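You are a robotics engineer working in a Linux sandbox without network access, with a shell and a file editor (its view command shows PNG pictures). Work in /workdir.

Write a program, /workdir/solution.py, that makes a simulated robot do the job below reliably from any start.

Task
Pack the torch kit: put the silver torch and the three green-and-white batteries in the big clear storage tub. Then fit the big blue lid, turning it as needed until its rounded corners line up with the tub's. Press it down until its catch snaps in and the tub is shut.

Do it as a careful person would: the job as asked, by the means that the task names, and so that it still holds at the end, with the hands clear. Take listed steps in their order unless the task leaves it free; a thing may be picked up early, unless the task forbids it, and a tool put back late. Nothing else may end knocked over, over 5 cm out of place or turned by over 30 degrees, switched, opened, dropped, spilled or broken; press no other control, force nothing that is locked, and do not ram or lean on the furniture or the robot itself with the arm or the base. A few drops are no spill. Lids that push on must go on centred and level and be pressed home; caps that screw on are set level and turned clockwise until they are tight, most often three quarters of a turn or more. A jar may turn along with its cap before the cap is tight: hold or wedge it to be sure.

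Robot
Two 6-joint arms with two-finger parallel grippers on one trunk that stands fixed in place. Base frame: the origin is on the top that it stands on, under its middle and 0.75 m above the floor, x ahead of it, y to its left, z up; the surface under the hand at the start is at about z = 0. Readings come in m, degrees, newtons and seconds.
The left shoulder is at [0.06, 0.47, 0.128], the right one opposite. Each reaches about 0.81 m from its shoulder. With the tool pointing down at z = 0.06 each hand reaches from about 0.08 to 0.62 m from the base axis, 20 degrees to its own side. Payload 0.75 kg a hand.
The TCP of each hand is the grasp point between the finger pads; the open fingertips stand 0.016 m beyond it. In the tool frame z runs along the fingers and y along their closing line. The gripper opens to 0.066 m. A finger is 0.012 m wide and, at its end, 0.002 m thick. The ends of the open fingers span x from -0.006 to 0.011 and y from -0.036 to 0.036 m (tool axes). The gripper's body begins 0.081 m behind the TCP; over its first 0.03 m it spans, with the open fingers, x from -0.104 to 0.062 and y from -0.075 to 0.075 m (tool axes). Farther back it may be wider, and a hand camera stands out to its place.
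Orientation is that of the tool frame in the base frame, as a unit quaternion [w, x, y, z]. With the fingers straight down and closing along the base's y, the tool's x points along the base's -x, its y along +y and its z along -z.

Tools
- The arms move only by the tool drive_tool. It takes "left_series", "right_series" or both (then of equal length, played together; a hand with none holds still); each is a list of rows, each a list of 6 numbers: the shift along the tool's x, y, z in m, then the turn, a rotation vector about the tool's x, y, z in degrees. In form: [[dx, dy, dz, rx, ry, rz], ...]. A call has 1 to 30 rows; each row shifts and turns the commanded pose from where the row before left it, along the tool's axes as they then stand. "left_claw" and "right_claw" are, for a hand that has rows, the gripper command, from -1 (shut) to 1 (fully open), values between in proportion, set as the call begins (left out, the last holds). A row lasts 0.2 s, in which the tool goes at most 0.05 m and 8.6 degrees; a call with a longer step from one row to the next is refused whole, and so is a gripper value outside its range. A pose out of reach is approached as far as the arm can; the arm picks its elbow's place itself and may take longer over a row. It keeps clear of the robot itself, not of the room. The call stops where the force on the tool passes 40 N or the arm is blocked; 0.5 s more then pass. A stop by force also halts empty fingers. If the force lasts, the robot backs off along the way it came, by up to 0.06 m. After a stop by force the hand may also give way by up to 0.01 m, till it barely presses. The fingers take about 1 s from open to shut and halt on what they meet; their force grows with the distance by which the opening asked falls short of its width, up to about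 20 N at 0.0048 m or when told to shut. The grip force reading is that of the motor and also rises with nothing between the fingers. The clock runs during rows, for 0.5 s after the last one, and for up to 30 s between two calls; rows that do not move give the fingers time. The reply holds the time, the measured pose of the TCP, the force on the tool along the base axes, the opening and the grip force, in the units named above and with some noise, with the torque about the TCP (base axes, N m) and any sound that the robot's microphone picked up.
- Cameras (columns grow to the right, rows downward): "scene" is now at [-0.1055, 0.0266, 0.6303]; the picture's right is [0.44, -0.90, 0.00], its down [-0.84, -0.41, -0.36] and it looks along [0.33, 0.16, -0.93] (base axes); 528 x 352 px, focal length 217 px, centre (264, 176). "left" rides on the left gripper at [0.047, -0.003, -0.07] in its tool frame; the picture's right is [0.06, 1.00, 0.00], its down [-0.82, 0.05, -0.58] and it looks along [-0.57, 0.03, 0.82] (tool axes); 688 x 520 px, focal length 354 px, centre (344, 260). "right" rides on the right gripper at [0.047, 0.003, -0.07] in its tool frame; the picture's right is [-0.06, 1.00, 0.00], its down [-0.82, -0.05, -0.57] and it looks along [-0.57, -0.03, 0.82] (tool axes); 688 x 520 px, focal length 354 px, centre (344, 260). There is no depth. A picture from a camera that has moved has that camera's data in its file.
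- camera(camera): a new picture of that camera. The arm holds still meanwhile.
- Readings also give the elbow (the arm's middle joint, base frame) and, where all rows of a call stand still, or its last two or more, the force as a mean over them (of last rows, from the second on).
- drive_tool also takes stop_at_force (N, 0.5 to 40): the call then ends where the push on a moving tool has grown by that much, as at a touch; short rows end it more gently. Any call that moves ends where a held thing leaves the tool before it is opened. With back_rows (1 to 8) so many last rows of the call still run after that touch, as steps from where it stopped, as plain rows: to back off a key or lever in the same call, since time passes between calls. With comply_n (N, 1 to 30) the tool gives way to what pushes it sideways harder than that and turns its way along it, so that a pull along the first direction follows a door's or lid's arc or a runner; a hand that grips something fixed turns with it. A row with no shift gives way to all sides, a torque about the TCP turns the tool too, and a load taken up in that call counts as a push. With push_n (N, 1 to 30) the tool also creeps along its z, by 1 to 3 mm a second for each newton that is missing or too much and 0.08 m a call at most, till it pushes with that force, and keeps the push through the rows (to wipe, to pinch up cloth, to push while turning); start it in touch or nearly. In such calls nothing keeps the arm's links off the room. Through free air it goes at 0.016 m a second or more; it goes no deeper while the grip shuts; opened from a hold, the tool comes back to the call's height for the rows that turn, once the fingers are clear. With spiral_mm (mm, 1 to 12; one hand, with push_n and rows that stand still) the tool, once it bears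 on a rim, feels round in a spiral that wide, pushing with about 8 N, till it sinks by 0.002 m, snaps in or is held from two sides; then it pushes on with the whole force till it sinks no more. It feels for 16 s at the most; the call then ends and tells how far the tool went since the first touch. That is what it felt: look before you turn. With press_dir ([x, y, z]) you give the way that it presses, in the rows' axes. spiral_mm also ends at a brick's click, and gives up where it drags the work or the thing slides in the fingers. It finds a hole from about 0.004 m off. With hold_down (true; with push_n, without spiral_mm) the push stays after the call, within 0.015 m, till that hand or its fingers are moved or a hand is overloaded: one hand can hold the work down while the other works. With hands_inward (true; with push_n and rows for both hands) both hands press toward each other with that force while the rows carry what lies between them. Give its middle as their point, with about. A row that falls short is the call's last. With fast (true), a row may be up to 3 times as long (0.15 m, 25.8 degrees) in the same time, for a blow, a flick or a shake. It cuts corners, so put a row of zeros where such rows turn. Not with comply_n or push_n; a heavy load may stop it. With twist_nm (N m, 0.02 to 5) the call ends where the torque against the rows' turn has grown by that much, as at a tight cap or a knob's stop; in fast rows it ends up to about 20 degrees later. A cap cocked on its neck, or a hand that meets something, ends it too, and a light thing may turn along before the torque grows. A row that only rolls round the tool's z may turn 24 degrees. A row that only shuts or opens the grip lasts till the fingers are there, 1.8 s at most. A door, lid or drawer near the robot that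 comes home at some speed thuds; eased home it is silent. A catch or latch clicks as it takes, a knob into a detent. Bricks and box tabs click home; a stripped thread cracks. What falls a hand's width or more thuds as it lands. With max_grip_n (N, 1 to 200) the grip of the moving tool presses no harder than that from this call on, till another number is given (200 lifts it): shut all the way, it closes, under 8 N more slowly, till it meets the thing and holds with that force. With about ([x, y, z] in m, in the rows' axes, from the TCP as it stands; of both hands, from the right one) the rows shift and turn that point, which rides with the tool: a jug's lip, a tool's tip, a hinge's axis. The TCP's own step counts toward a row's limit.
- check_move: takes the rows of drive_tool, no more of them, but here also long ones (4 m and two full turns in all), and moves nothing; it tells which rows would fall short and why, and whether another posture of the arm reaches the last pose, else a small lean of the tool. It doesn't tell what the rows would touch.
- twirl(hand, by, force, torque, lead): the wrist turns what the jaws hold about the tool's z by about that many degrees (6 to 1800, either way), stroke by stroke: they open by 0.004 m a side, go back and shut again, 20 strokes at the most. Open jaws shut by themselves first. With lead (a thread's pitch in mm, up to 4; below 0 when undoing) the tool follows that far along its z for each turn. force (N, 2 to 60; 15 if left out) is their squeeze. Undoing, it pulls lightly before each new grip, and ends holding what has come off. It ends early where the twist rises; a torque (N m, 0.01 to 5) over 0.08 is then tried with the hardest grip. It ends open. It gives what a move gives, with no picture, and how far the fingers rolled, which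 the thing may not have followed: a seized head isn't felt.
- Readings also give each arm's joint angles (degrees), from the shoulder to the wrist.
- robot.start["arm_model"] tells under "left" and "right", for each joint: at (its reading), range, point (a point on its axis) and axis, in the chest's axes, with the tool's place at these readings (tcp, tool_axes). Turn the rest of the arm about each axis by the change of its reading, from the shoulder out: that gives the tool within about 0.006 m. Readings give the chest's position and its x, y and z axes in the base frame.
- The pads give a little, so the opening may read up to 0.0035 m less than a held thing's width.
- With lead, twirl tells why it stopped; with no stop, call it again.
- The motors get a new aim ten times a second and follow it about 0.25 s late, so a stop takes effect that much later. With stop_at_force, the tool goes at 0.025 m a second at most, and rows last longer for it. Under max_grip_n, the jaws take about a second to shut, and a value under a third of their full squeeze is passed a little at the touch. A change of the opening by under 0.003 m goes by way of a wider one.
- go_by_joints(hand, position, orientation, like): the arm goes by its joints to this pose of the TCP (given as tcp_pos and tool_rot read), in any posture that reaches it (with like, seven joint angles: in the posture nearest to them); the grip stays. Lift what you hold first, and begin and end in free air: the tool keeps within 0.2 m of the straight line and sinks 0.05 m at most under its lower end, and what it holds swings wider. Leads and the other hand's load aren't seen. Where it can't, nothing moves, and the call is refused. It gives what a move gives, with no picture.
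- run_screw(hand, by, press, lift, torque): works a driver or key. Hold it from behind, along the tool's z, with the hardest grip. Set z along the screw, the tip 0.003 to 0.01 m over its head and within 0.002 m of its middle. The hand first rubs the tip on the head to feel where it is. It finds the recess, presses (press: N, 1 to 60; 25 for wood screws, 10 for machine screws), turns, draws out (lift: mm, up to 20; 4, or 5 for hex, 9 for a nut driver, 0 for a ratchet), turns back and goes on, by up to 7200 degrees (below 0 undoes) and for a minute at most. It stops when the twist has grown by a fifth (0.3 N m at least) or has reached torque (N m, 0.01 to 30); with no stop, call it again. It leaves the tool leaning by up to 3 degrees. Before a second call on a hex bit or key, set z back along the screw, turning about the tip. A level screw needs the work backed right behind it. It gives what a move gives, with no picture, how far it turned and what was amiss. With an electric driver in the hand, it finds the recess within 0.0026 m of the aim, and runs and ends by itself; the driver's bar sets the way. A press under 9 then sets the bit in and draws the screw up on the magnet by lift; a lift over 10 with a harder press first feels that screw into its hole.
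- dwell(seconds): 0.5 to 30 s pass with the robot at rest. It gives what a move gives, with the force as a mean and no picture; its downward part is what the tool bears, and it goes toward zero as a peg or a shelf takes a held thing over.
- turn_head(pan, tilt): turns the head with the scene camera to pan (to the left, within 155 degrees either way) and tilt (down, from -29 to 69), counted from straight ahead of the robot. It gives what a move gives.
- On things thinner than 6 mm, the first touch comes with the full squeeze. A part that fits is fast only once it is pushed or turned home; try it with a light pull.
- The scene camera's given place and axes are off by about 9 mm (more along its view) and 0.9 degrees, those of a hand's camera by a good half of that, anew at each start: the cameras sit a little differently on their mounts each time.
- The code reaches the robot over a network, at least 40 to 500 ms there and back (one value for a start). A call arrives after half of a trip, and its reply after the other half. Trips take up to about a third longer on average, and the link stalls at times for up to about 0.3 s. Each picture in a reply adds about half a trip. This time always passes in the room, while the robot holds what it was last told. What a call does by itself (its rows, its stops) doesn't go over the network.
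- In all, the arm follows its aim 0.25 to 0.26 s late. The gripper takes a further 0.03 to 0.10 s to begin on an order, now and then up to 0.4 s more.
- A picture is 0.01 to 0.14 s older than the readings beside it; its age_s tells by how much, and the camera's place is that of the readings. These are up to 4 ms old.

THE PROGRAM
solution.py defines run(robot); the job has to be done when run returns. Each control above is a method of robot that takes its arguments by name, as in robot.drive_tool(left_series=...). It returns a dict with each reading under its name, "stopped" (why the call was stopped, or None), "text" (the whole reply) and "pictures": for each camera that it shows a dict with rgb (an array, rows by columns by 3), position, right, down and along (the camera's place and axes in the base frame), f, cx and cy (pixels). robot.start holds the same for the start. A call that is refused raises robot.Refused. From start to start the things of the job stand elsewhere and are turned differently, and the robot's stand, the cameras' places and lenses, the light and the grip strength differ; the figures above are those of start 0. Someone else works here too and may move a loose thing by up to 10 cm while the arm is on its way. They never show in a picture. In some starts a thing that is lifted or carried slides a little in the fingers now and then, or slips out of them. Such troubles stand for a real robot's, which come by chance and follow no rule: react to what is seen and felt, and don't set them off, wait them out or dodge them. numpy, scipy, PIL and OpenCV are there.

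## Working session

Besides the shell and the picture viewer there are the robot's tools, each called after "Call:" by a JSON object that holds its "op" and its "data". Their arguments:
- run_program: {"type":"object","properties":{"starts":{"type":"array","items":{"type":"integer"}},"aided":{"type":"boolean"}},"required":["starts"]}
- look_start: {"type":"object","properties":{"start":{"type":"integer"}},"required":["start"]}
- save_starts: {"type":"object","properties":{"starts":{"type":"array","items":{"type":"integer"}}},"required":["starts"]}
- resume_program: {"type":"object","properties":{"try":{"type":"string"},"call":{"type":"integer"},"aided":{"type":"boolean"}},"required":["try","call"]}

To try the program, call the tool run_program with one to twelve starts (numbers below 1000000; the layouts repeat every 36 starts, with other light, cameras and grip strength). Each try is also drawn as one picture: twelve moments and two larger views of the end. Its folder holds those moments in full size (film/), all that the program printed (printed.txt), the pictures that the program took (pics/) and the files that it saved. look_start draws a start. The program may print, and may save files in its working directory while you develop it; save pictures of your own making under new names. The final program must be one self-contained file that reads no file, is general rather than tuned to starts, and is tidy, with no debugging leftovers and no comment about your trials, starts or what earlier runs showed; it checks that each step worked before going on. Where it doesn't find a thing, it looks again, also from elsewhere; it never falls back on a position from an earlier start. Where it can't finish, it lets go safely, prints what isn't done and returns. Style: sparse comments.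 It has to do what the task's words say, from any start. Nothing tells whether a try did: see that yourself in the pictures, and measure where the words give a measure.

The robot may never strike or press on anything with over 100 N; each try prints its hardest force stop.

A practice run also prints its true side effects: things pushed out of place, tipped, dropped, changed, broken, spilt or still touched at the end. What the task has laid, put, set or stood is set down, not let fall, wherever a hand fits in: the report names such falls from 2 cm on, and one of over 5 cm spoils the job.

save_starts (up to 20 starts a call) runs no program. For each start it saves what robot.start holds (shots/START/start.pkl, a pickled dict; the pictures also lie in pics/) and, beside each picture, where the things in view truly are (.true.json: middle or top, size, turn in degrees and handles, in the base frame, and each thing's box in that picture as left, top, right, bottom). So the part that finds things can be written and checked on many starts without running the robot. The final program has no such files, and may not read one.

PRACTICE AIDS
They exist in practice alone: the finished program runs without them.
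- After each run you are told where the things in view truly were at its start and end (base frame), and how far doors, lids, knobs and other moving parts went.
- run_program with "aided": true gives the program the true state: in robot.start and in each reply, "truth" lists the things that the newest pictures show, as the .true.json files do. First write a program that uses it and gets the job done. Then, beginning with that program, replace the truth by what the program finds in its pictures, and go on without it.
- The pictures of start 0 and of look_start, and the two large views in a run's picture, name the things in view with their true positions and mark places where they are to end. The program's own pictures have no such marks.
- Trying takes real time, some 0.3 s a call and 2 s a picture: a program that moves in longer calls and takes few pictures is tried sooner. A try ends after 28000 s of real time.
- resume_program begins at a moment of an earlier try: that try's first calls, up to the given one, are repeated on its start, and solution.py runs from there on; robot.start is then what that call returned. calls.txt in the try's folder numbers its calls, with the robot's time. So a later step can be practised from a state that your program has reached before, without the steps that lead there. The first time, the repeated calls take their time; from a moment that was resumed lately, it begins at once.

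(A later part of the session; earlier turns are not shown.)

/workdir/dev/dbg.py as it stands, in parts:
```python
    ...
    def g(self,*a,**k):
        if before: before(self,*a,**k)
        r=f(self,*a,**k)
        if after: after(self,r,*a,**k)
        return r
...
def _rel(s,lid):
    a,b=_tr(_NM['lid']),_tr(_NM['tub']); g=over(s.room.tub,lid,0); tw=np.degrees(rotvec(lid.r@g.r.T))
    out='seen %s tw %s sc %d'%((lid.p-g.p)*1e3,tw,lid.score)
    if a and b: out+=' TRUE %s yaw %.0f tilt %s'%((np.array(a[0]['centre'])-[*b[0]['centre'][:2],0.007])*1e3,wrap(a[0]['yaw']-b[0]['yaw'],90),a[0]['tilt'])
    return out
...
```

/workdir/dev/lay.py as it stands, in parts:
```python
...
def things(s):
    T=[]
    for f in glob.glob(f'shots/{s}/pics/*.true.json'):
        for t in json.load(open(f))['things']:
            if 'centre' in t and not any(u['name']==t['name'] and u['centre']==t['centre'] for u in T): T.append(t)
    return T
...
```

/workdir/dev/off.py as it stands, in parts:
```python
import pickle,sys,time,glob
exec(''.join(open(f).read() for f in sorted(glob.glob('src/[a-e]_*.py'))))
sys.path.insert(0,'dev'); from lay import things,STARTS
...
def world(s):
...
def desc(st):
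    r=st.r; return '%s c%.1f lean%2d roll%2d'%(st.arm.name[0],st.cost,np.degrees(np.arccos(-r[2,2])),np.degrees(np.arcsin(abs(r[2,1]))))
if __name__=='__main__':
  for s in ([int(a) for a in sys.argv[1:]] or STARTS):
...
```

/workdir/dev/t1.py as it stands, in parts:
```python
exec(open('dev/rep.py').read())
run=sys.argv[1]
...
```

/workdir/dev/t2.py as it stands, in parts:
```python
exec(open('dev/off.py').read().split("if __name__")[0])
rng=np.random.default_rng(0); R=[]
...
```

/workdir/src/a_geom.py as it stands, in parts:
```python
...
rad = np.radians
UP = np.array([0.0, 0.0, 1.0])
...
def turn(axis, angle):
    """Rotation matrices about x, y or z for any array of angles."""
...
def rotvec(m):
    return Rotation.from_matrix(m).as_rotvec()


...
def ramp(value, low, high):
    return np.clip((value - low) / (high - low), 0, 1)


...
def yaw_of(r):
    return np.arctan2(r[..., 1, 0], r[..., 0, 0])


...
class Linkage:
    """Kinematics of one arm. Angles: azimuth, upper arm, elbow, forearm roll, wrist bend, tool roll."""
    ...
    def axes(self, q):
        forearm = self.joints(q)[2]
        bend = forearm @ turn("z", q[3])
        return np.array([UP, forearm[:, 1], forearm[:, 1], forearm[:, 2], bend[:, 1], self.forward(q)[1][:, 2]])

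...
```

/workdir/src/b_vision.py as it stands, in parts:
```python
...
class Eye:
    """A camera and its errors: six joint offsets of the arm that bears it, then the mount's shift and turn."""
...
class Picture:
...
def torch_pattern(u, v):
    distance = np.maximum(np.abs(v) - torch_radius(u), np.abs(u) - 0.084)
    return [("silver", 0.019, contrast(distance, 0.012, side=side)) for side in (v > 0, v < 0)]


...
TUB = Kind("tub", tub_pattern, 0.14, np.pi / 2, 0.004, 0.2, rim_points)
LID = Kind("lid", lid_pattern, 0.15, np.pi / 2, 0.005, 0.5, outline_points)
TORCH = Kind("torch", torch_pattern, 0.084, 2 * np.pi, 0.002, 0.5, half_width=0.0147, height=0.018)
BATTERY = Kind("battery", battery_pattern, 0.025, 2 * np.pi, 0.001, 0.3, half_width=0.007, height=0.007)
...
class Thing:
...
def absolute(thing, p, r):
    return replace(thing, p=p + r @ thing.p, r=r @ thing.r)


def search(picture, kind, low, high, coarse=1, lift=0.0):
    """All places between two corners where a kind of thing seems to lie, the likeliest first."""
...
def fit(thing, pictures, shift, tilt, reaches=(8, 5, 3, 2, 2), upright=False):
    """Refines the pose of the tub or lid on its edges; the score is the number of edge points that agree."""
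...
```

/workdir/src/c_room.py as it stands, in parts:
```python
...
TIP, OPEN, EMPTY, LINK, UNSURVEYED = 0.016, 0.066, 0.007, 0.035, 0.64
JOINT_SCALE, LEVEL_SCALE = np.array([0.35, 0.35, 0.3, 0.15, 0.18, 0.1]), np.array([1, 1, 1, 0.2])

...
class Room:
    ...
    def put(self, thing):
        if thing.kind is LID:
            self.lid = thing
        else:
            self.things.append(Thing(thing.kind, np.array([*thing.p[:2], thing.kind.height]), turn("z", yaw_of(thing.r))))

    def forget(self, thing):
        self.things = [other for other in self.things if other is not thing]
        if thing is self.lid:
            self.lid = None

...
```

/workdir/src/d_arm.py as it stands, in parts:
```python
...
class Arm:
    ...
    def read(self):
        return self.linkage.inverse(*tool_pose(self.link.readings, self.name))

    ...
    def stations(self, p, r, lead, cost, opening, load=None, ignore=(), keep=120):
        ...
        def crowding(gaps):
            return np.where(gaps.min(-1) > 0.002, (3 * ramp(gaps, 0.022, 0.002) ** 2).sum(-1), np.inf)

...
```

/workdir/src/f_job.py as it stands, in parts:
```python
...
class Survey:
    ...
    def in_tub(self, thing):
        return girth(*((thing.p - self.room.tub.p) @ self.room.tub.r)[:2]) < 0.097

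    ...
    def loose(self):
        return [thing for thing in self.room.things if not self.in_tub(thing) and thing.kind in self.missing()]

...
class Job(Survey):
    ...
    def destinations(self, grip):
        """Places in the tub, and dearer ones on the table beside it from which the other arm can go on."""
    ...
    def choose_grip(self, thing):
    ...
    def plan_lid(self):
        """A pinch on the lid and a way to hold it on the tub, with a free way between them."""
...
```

View /tmp/a.png

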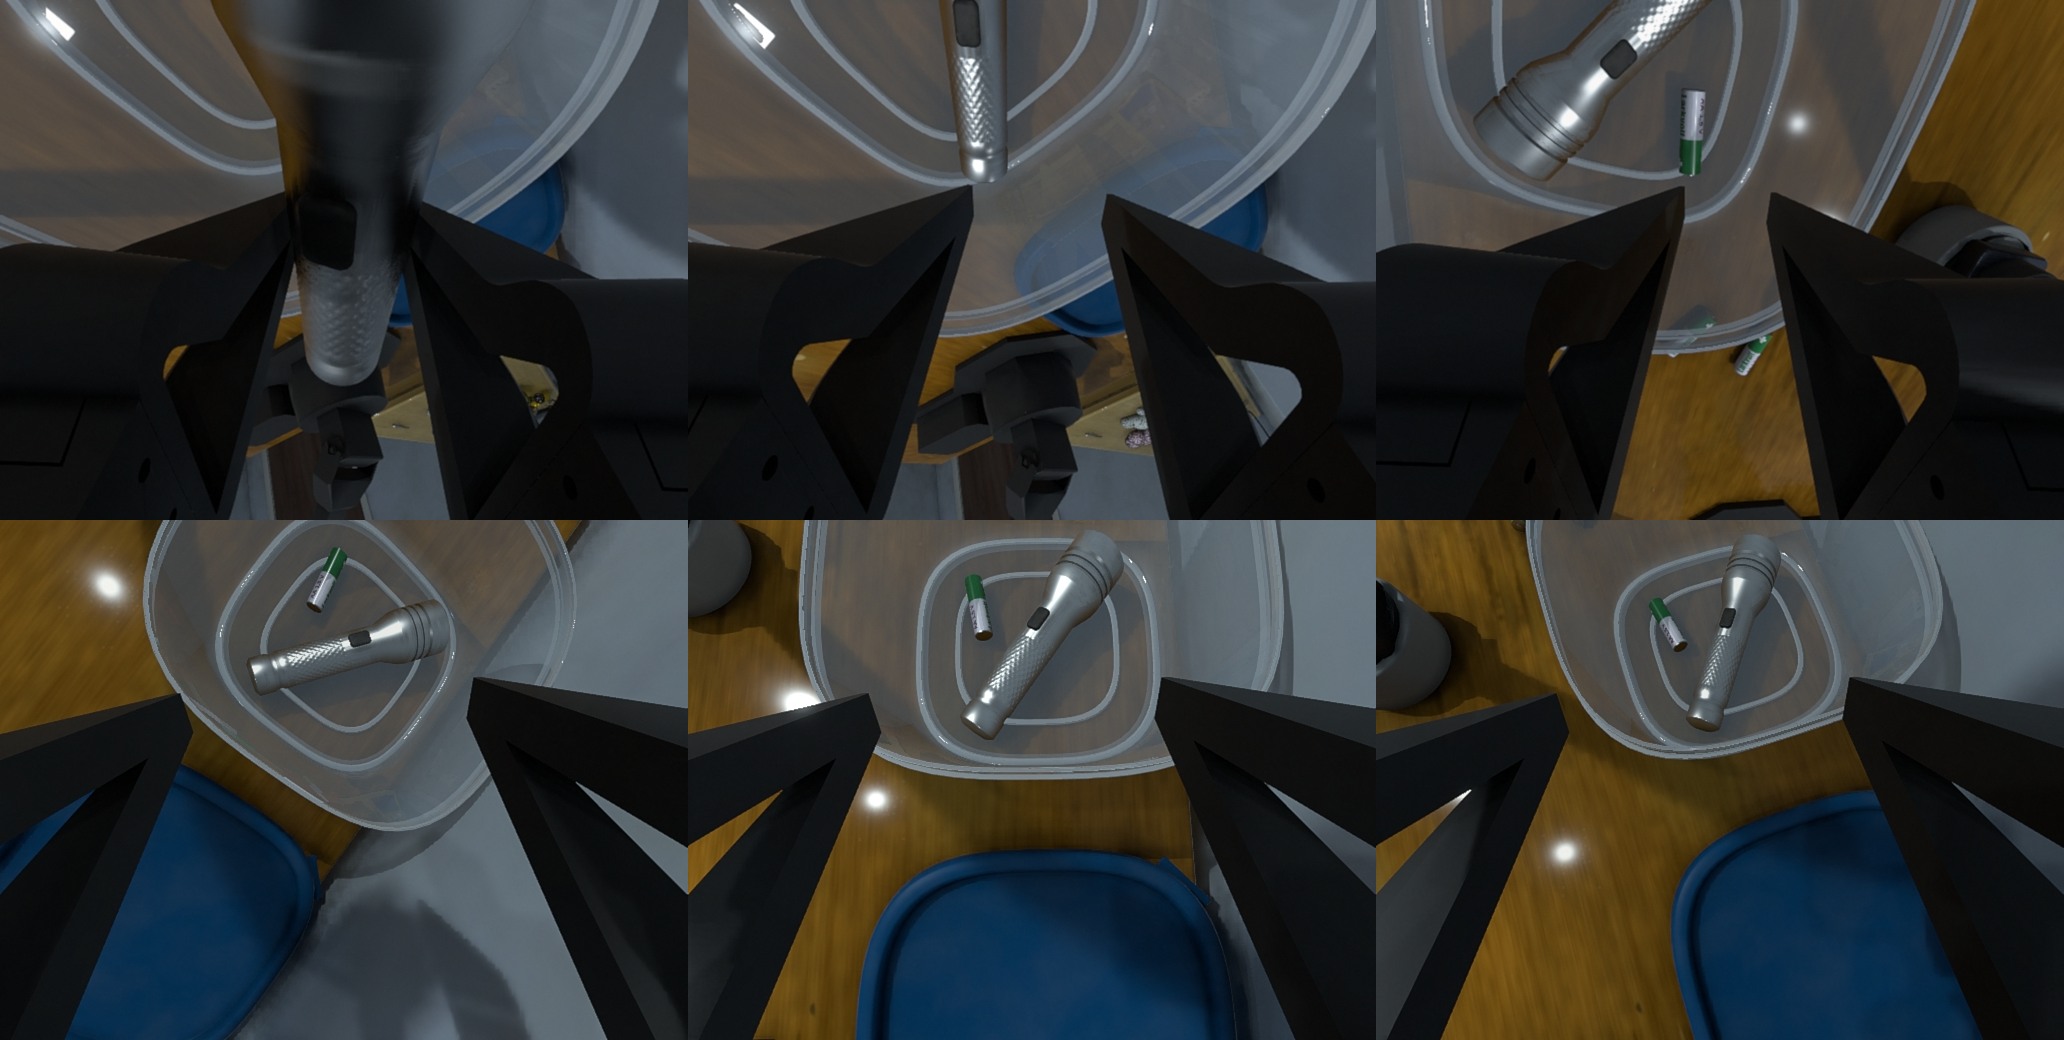

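```bash
cd /workdir && cat > dev/rep.py <<'EOF'
import pickle,sys,time,glob
exec(''.join(open(f).read() for f in sorted(glob.glob('src/[a-f]_*.py'))))
np.set_printoptions(precision=1, suppress=True, linewidth=220)
NM={TORCH:'torch',BATTERY:'battery',TUB:'clear storage tub',LID:'blue tub lid'}
class Run:
    def __init__(s,run):
        D=pickle.load(open(glob.glob(f'runs/{run}*/dbg.pkl')[0],'rb')); s.S=S=D['start']; s.plays=D['plays']
        s.K={h:Linkage(S['arm_model'][h],np.array(S['chest position'])) for h in ('left','right')}
        s.E={h:Eye(h,S,s.K.get(h)) for h in ('left','right','scene')}
        s.P={p['n']:p for p in D['pics']}
    def pic(s,n,errors=None):
        p=s.P[n]; e=s.E[p['cam']]; e.error=(errors or p['errors'])[p['cam']]; return Picture(e,p['data'])
    def true(s,n,kind):
        dz={TUB:.054,LID:.007,TORCH:.004,BATTERY:0}[kind]
        return [Thing(kind,np.array(t['centre'])-dz*UP,turn('z',rad(t['yaw']))) for t in s.P[n]['truth'] or [] if t['name']==NM[kind] and (kind is not BATTERY or t['centre'][1]>-.5)]
def show(ims,out='/tmp/a.png',cols=3,sc=0.6):
    ims=[cv2.resize(np.clip(i,0,255).astype(np.uint8),None,fx=sc,fy=sc,interpolation=cv2.INTER_AREA) for i in ims]
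    ims=[i if i.ndim==3 else np.dstack([i]*3) for i in ims]
    H=max(i.shape[0] for i in ims);W=max(i.shape[1] for i in ims)
    ims=[cv2.copyMakeBorder(i,0,H-i.shape[0],0,W-i.shape[1],0) for i in ims]
    while len(ims)%cols: ims.append(np.zeros_like(ims[0]))
    cv2.imwrite(out,np.vstack([np.hstack(ims[i:i+cols]) for i in range(0,len(ims),cols)])[...,::-1])
EOF
cat > /tmp/t.py <<'EOF'
exec(open('dev/rep.py').read())
R=Run('022'); c=np.array([.29,-.078,0])
for n in (207,209,211,214,218,223,221):
    p=R.pic(n); print(n,p.eye.name,[( (t.p[:2]*1e3).round(),round(t.score,2)) for t in search(p,replace(TORCH,least_score=0.02),c-.05,c+.05,1,.004)[:3]])
R0=Run('020')
for n in list(R0.P)[3:19]:
    p=R0.pic(n,R.P[207]['errors']); print('empty',n,p.eye.name,[round(t.score,2) for t in search(p,replace(TORCH,least_score=0.02),c-.05,c+.05,1,.004)[:1]],end='; ')
print()
rng=np.random.default_rng(0)
def d(t): return '%s tw %s sc %d'%(t.p*1e3,np.degrees(rotvec(t.r@turn('z',-rad(90*round(np.degrees(yaw_of(t.r))/90))))),t.score)
for n in (207,209,211,221,223,218):
    p=R.pic(n); t=R.true(n,TUB)[0]; print(n,p.eye.name,'true',t.p*1e3,'free',d(fit(t,[p],.02,rad(5))),'upright',d(fit(t,[p],.02,rad(5),upright=True)))
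for n in (245,247,262,263,277,278,283,332,333,338,399,400,401):
    p=R.pic(n); t=R.true(n,LID)[0]; print(n,p.eye.name,'true lid',t.p*1e3,'free',d(fit(t,[p],.02,rad(5))),'view',p.axes[:,2]*10)
EOF
python /tmp/t.py
```

```text
207 right [(array([266., -92.]), 0.18), (array([300., -56.]), 0.16), (array([ 244., -128.]), 0.15)]
209 right [(array([ 336., -112.]), 0.21), (array([ 266., -108.]), 0.19), (array([314., -68.]), 0.18)]
211 right [(array([ 272., -104.]), 0.19), (array([322., -56.]), 0.18), (array([ 334., -104.]), 0.17)]
214 scene [(array([264., -62.]), 0.2), (array([ 270., -128.]), 0.18), (array([336., -36.]), 0.17)]
218 scene [(array([266., -62.]), 0.19), (array([ 272., -128.]), 0.18), (array([338., -30.]), 0.15)]
223 scene [(array([266., -62.]), 0.19), (array([ 272., -128.]), 0.19), (array([294., -30.]), 0.16)]
221 left [(array([278., -32.]), 0.2), (array([334., -54.]), 0.17), (array([ 248., -128.]), 0.16)]
empty 10 scene [0.17]; empty 12 scene [0.16]; empty 14 left [0.17]; empty 15 scene [0.16]; empty 17 left [0.18]; empty 18 scene [0.16]; empty 20 left [0.24]; empty 22 left [0.18]; empty 24 left [0.19]; empty 26 left [0.2]; empty 28 left [0.18]; empty 31 right [0.17]; empty 32 scene [0.16]; empty 34 right [0.17]; empty 35 scene [0.16]; empty 37 right [0.17]; 
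207 right true [290. -81.   0.] free [290.8 -78.7   0.8] tw [-0.   0.4  0.7] sc 184 upright [291.1 -78.4   0. ] tw [0.  0.  0.9] sc 167
209 right true [290. -81.   0.] free [291.  -78.1  -0.2] tw [-0.  -0.2  0.7] sc 168 upright [291.1 -78.3  -0. ] tw [-0.  -0.   0.6] sc 174
211 right true [290. -81.   0.] free [291.4 -79.    1.3] tw [-0.2  0.3  0.8] sc 187 upright [291.5 -78.2   0. ] tw [ 0.  -0.   0.9] sc 185
221 left true [290. -81.   0.] free [292.  -77.1  -0.7] tw [ 0.2 -0.2  0.4] sc 243 upright [291.9 -76.4  -0. ] tw [ 0.  -0.   0.5] sc 207
223 scene true [290. -81.   0.] free [291.1 -78.2   0.7] tw [ 0.3 -0.   0. ] sc 165 upright [291.5 -78.3   0. ] tw [ 0.  -0.  -0.1] sc 162
218 scene true [290. -81.   0.] free [290.9 -78.3  -0. ] tw [ 0.2 -0.1  0. ] sc 165 upright [290.9 -78.3  -0. ] tw [ 0.  -0.  -0.1] sc 166
245 left true lid [291. -78. 141.] free [292.2 -75.3 139.9] tw [-0.5 -0.1  0.1] sc 67 view [ 4.6 -8.2 -3.4]
247 scene true lid [291. -77. 141.] free [295.1 -76.8 141.6] tw [-0.1  0.6  0.1] sc 105 view [ 4.7 -0.8 -8.8]
262 left true lid [289. -78. 117.] free [291.1 -75.6 115.7] tw [ 0.4 -0.2 -0.1] sc 79 view [ 4.6 -8.2 -3.4]
263 scene true lid [289. -78. 117.] free [293.9 -77.2 116.4] tw [ 0.5  0.9 -0.2] sc 105 view [ 4.7 -0.8 -8.8]
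277 left true lid [291. -79. 100.] free [292.9 -76.6  98.6] tw [ 0.2 -0.2  0.8] sc 80 view [ 4.6 -8.2 -3.4]
278 scene true lid [291. -79. 100.] free [294.8 -77.5 100.4] tw [0.4 0.8 0.2] sc 108 view [ 4.7 -0.8 -8.8]
283 left true lid [291. -79. 100.] free [292.  -75.7  99. ] tw [ 0.5 -0.1  0.7] sc 74 view [ 4.2 -6.5 -6.3]
332 left true lid [290. -79. 100.] free [291.3 -77.3  98.7] tw [ 0.5 -0.2  0.3] sc 74 view [ 4.2 -6.5 -6.4]
333 scene true lid [290. -79. 100.] free [294.8 -78.2  98.6] tw [ 0.4  0.4 -0.7] sc 82 view [ 4.7 -0.8 -8.8]
338 left true lid [290. -79. 100.] free [291.7 -76.   99. ] tw [ 0.4 -0.1 -0.5] sc 72 view [ 1.6 -9.5 -2.5]
399 right true lid [290. -79. 100.] free [291.2 -77.6  99.2] tw [-0.1  0.7 -2.5] sc 54 view [ 8.  -2.7 -5.4]
400 right true lid [290. -79. 100.] free [291.1 -77.7  99.3] tw [-0.1  0.7 -2.5] sc 54 view [ 8.  -2.7 -5.4]
401 scene true lid [290. -79. 100.] free [294.1 -78.   99.9] tw [-0.2  0.6 -3.8] sc 53 view [ 4.7 -0.8 -8.8]
```

```bash
cd /workdir && cat > /tmp/t.py <<'EOF'
exec(open('dev/rep.py').read())
R=Run('022'); R0=Run('020'); c=np.array([.29,-.078,0])
Picture.f1=cached_property(lambda s:ramp(s.b/s.r,0.85,1.05)*ramp(s.r,35,60)); Picture.f1.__set_name__(Picture,'f1')
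Picture.f2=cached_property(lambda s:ramp(s.b,70,140)); Picture.f2.__set_name__(Picture,'f2')
Picture.f3=cached_property(lambda s:ramp(cv2.morphologyEx(s.b,cv2.MORPH_TOPHAT,np.ones((int(s.f/6),)*2,np.uint8)),5,50)); Picture.f3.__set_name__(Picture,'f3')
P=[R.pic(n) for n in (207,209,211,214,218,223,221)]; E=[R0.pic(n,R.P[207]['errors']) for n in list(R0.P)[5:24]]
for f in ('f1','f2','white','f3'):
    K=replace(TORCH,least_score=0.02,pattern=lambda u,v:[(f,z,w) for _,z,w in torch_pattern(u,v)])
    print(f,[((t.p[:2]*1e3).round(),round(t.score,2)) for p in P for t in search(p,K,c-.04,c+.04,1,.004)[:1]])
    print('   empty',[round(t.score,2) for p in E for t in search(p,K,c-.04,c+.04,1,.004)[:1]])
print(R.true(207,TORCH)[0].p, P[1].rgb[150,330],P[1].rgb[60,400],P[1].rgb[30,405])
def d(t): return '%s top %s tw %s sc %d'%(t.p*1e3,(t.p+0.1*t.r[:,2])*1e3,np.degrees(rotvec(t.r@turn('z',-rad(90*round(np.degrees(yaw_of(t.r))/90))))),t.score)
for n in (221,245,248,254,256,262,277,283,301,303,309,317,338,355,357,363,371):
    p=R.pic(n); t=R.true(n,TUB)[0]; L=R.true(n,LID); t0=replace(t,p=t.p+[.0013,.0027,0]); print(n,'lid z',L and L[0].p[2].round(3),'true',t.p*1e3,'free',d(fit(t0,[p],.005,rad(1),(5,3,2,2))))
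EOF
python /tmp/t.py
```

```text
f1 [(array([312., -68.]), 0.27), (array([312., -72.]), 0.26), (array([314., -70.]), 0.27), (array([266., -64.]), 0.22), (array([266., -64.]), 0.22), (array([268., -64.]), 0.22), (array([268., -50.]), 0.24)]
   empty [0.12, 0.13, 0.14, 0.12, 0.19, 0.2, 0.18, 0.19, 0.15, 0.23, 0.13, 0.24, 0.13, 0.23, 0.12, 0.23, 0.24, 0.29, 0.21]
f2 [(array([302., -68.]), 0.3), (array([302., -64.]), 0.36), (array([304., -64.]), 0.27), (array([310., -68.]), 0.36), (array([312., -66.]), 0.36), (array([312., -68.]), 0.36), (array([264., -54.]), 0.27)]
   empty [0.09, 0.09, 0.09, 0.09, 0.1, 0.11, 0.09, 0.17, 0.11, 0.08, 0.09, 0.11, 0.09, 0.09, 0.09, 0.08, 0.08, 0.15, 0.18]
white [(array([ 272., -100.]), 0.2), (array([306., -56.]), 0.26), (array([314., -48.]), 0.2), (array([310., -66.]), 0.24), (array([310., -68.]), 0.23), (array([310., -66.]), 0.23), (array([262., -54.]), 0.24)]
   empty [0.09, 0.11, 0.07, 0.11, 0.12, 0.1, 0.11, 0.14, 0.13, 0.07, 0.11, 0.1, 0.11, 0.13, 0.11, 0.08, 0.1, 0.15, 0.17]
f3 [(array([302., -70.]), 0.47), (array([302., -70.]), 0.52), (array([306., -66.]), 0.44), (array([310., -68.]), 0.37), (array([312., -66.]), 0.41), (array([312., -66.]), 0.42), (array([294., -96.]), 0.32)]
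   empty [0.11, 0.11, 0.12, 0.11, 0.12, 0.12, 0.13, 0.18, 0.12, 0.1, 0.11, 0.11, 0.11, 0.12, 0.11, 0.1, 0.12, 0.16, 0.19]
[ 0.3 -0.1  0. ] [105.2 118.2 126.1] [104.6 118.2 125.2] [116.3 129.9 137.9]
221 lid z 0.0 true [290. -81.   0.] free [292.  -77.1  -0.7] top [291.6 -77.5  99.3] tw [ 0.2 -0.2  0.4] sc 242
245 lid z 0.141 true [290. -81.   0.] free [291.6 -76.5  -0.4] top [291.3 -77.   99.6] tw [ 0.3 -0.2  0.3] sc 146
248 lid z 0.142 true [290. -81.   0.] free [291.6 -76.4  -0.4] top [291.3 -76.9  99.6] tw [ 0.3 -0.2  0.4] sc 148
254 lid z 0.128 true [290. -81.   0.] free [291.7 -76.6  -0.8] top [291.4 -77.2  99.2] tw [ 0.3 -0.1  0.2] sc 118
256 lid z 0.128 true [290. -81.   0.] free [291.6 -76.4  -0.5] top [291.3 -76.9  99.5] tw [ 0.3 -0.2  0.2] sc 118
262 lid z 0.117 true [290. -81.   0.] free [291.6 -76.9  -1.4] top [291.5 -77.9  98.6] tw [ 0.5 -0.1  0.4] sc 89
277 lid z 0.1 true [291. -79.   0.] free [291.7 -67.9   7.4] top [291.5 -65.4 107.4] tw [-1.4 -0.1  0.2] sc 71
283 lid z 0.1 true [291. -79.   0.] free [292.5 -66.5   8.6] top [291.6 -64.5 108.6] tw [-1.1 -0.5 -0.2] sc 79
301 lid z 0.143 true [290. -79.   0.] free [291.5 -74.9  -1. ] top [291.2 -75.7  99. ] tw [ 0.4 -0.2 -0.1] sc 118
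303 lid z 0.143 true [290. -79.   0.] free [291.5 -75.1  -1.1] top [291.2 -75.9  98.9] tw [ 0.4 -0.2 -0.1] sc 119
309 lid z 0.13 true [290. -79.   0.] free [291.5 -75.3  -1.4] top [291.1 -76.1  98.6] tw [ 0.5 -0.3  0.1] sc 102
317 lid z 0.115 true [290. -79.   0.] free [291.3 -74.5  -0.7] top [291.4 -75.5  99.3] tw [ 0.6  0.  -0.5] sc 62
338 lid z 0.1 true [290. -79.   0.] free [291.9 -77.3  -2.3] top [291.3 -75.8  97.7] tw [-0.9 -0.4 -0.1] sc 67
355 lid z 0.141 true [290. -79.   0.] free [292.2 -76.   -2.2] top [291.8 -76.5  97.8] tw [ 0.3 -0.2 -0. ] sc 146
357 lid z 0.141 true [290. -79.   0.] free [292.2 -76.   -2.1] top [291.8 -76.6  97.9] tw [ 0.3 -0.2 -0.1] sc 147
363 lid z 0.13 true [290. -79.   0.] free [292.2 -76.1  -2.5] top [291.9 -76.8  97.5] tw [ 0.4 -0.2 -0.2] sc 122
371 lid z 0.118 true [290. -79.   0.] free [292.  -76.4  -3.2] top [291.8 -77.5  96.8] tw [ 0.6 -0.1 -0.5] sc 78
```

```bash
cd /workdir && python - <<'EOF'
def sub(f,a,b,cnt=1):
    s=open(f).read(); assert a in s,(f,a[:60]); open(f,'w').write(s.replace(a,b,cnt))
sub('src/d_arm.py','(3 * ramp(gaps, 0.022, 0.002) ** 2)','(3 * ramp(gaps, COMFORT, 0.002) ** 2)')
sub('src/c_room.py','''JOINT_SCALE, LEVEL''','''# Comfortable gaps to the joint limits, the arm itself, the table, the wall, the tub, the robot and loose things.
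COMFORT = np.array([0.022, 0.022, 0.022, 0.022, 0.016, 0.022, 0.014])
JOINT_SCALE, LEVEL''')
s=open('dev/off.py').read()
a=s.index("if __name__")
s=s[:a].replace("src/[a-e]_*","src/[a-f]_*").replace("'%s c%.1f lean%2d roll%2d'%(st.arm.name[0],st.cost,","'%s c%.1f e%d l%2d r%2d'%(st.arm.name[0],st.cost,np.degrees(st.entry[2]),")+'''def job_for(s):
    room=world(s); job=Job.__new__(Job); job.room=room; job.arms=room.arms; job.rng=room.arms[0].rng; job.setbacks=Counter()
    for a in room.arms: a.reaches=lambda *a:True
    return job
if __name__=='__main__':
  for s in ([int(a) for a in sys.argv[1:]] or STARTS):
    job=job_for(s); room=job.room; t0=time.time(); out='%2d'%(s%36)
    for _ in range(8):
        if not job.loose(): break
        th=min(job.loose(),key=lambda t:t.kind is BATTERY)
        try: g=job.choose_grip(th)
        except Trouble: out+=' | NONE'; room.forget(th); continue
        room.forget(th); D=job.destinations(g)
        if not D: out+=' | LOST'; continue
        P=D[0]; room.put(absolute(g.load,P.p,P.r))
        out+=' | %s%s >%s%s'%(desc(g.station),'E' if g.width>.04 else '','' if job.in_tub(room.things[-1]) else 'RELAY',desc(P)[1:])
    try: g,seat=job.plan_lid(); out+=' | LID %s >%s'%(desc(g.station),desc(seat)[1:])
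    except Trouble: out+=' | LID NONE'
    print(out,'%.0fs'%(time.time()-t0),flush=True)
'''
open('dev/off.py','w').write(s)
EOF
export OMP_NUM_THREADS=1; (timeout 500 python dev/off.py 6 3 10 33 2 > /tmp/o1.txt 2>&1 &  timeout 500 python dev/off.py 34 32 22 27 7 > /tmp/o2.txt 2>&1; wait); cat /tmp/o1.txt /tmp/o2.txt
```

```text
 6 | l c0.3 e97 l 7 r 0 > c3.2 e35 l20 r19 | l c0.3 e116 l 0 r 0 >RELAY c4.2 e95 l 0 r 0 | l c0.2 e115 l 0 r 0 >RELAY c4.3 e99 l 0 r 0 | l c0.2 e123 l 0 r 0 >RELAY c4.3 e89 l 0 r 0 | l c0.3 e117 l14 r 0 > c5.8 e41 l11 r 5 | l c0.3 e107 l 0 r 0 >RELAY c4.2 e96 l 0 r 0 | l c0.3 e100 l 6 r 6 > c6.2 e49 l21 r11 | LOST | LID r c0.6 e150 l35 r 8 > c0.3 e113 l35 r 8 27s
 3 | l c0.3 e101 l14 r 0 > c4.2 e33 l32 r29 | LOST | l c0.3 e104 l 6 r 6 >RELAY c4.3 e87 l 0 r 0 | l c0.2 e120 l 0 r 0 >RELAY c4.3 e93 l 0 r 0 | LOST | l c0.3 e107 l 7 r 0 >RELAY c4.3 e90 l 7 r 0 | l c0.3 e106 l14 r 0 > c8.8 e34 l39 r 2 | LID r c0.2 e147 l35 r 8 > c0.2 e119 l35 r 8 22s
10 | l c0.8 e93 l21 r21 > c5.5 e30 l29 r29 | l c0.2 e108 l 0 r 0 >RELAY c4.3 e93 l 0 r 0 | LOST | l c0.5 e93 l24 r12 >RELAY c4.4 e84 l21 r 0 | l c0.3 e100 l 0 r 0 >RELAY c4.3 e91 l 0 r 0 | l c0.3 e94 l 0 r 0 > c6.6 e30 l25 r21 | l c0.3 e98 l 0 r 0 >RELAY c4.3 e84 l 0 r 0 | LOST | LID r c0.2 e147 l35 r 8 > c0.2 e119 l35 r 8 29s
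33 | LOST | l c0.3 e133 l14 r 0 >RELAY c4.3 e89 l14 r 0 | l c0.4 e101 l21 r 6 > c3.9 e43 l42 r12 | l c0.3 e105 l 0 r 0 >RELAY c4.3 e88 l 0 r 0 | l c0.3 e93 l 7 r 0 > c4.9 e33 l42 r42 | l c0.3 e95 l 0 r 0 >RELAY c4.3 e83 l 0 r 0 | l c0.3 e104 l14 r 0 > c4.3 e32 l33 r15 | LID NONE 25s
 2 | l c0.2 e123 l 7 r 0 > c0.5 e69 l 7 r 0 | l c0.3 e127 l15 r 6 > c0.5 e62 l14 r 3 | l c0.4 e117 l18 r12 > c0.8 e69 l17 r 9 | l c1.2 e125 l24 r24 > c2.0 e61 l 9 r 5 | LID r c0.2 e145 l35 r 8 > c0.6 e83 l35 r 8 12s
34 | r c0.8 e58 l15 r 7 > c0.4 e86 l14 r 0 | l c0.3 e99 l 0 r 0 >RELAY c4.3 e76 l 0 r 0 | l c0.4 e83 l11 r12 >RELAY c4.3 e83 l 1 r 1 | l c0.3 e126 l 7 r 0 >RELAY c4.3 e75 l 7 r 0 | r c0.5 e60 l21 r 6 > c0.4 e91 l21 r 2 | l c0.3 e90 l 0 r 0 >RELAY c4.3 e77 l 0 r 0 | r c0.4 e61 l 7 r 0 > c0.6 e91 l 9 r 6 | r c0.5 e65 l21 r 6 > c0.7 e91 l22 r 7 | LID NONE 32s
32 | l c0.5 e85 l14 r14 > c4.0 e31 l24 r24 | l c0.4 e94 l15 r 6 >RELAY c4.3 e101 l14 r 1 | l c0.3 e101 l 0 r 0 >RELAY c4.3 e92 l 0 r 0 | l c0.3 e126 l 9 r 6 >RELAY c4.3 e91 l 7 r 0 | l c0.8 e114 l 9 r 6 >RELAY c4.3 e103 l 7 r 0 | LOST | l c0.3 e100 l 7 r 0 > c6.4 e40 l27 r19 | l c0.3 e109 l 7 r 0 >RELAY c4.3 e91 l 7 r 0 | LID r c0.2 e148 l35 r 8 > c0.3 e116 l35 r 8 31s
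22 | l c0.4 e108 l15 r 7 > c2.4 e44 l22 r17 | l c0.2 e115 l 0 r 0 > c3.9 e34 l14 r14 | l c0.7 e127 l35 r 0 > c3.7 e43 l37 r13 | l c0.1 e129 l 0 r 0 >RELAY c4.2 e99 l 0 r 0 | l c0.3 e106 l 0 r 0 >RELAY c4.2 e96 l 0 r 0 | LOST | LID r c0.7 e146 l29 r 8 > c0.3 e112 l29 r 8 22s
27 | l c0.3 e93 l14 r 0 > c2.6 e47 l27 r23 | l c0.3 e97 l 7 r 0 > c3.4 e44 l16 r15 | l c0.2 e123 l 0 r 0 >RELAY c4.2 e97 l 0 r 0 | l c0.2 e115 l 0 r 0 >RELAY c4.3 e98 l 0 r 0 | l c0.3 e105 l 7 r 0 > c6.6 e46 l17 r16 | l c0.3 e106 l 0 r 0 >RELAY c4.2 e98 l 0 r 0 | LOST | LID r c0.7 e145 l29 r 8 > c0.2 e108 l29 r 8 26s
 7 | l c0.5 e134 l25 r14 > c0.5 e94 l21 r 1 | l c0.4 e126 l18 r12 > c0.3 e79 l14 r 1 | l c0.2 e129 l 7 r 0 > c0.9 e82 l13 r11 | l c0.5 e129 l18 r12 > c1.7 e87 l16 r 6 | LID l c0.4 e63 l35 r 8 > c0.3 e121 l35 r 8 11s
```

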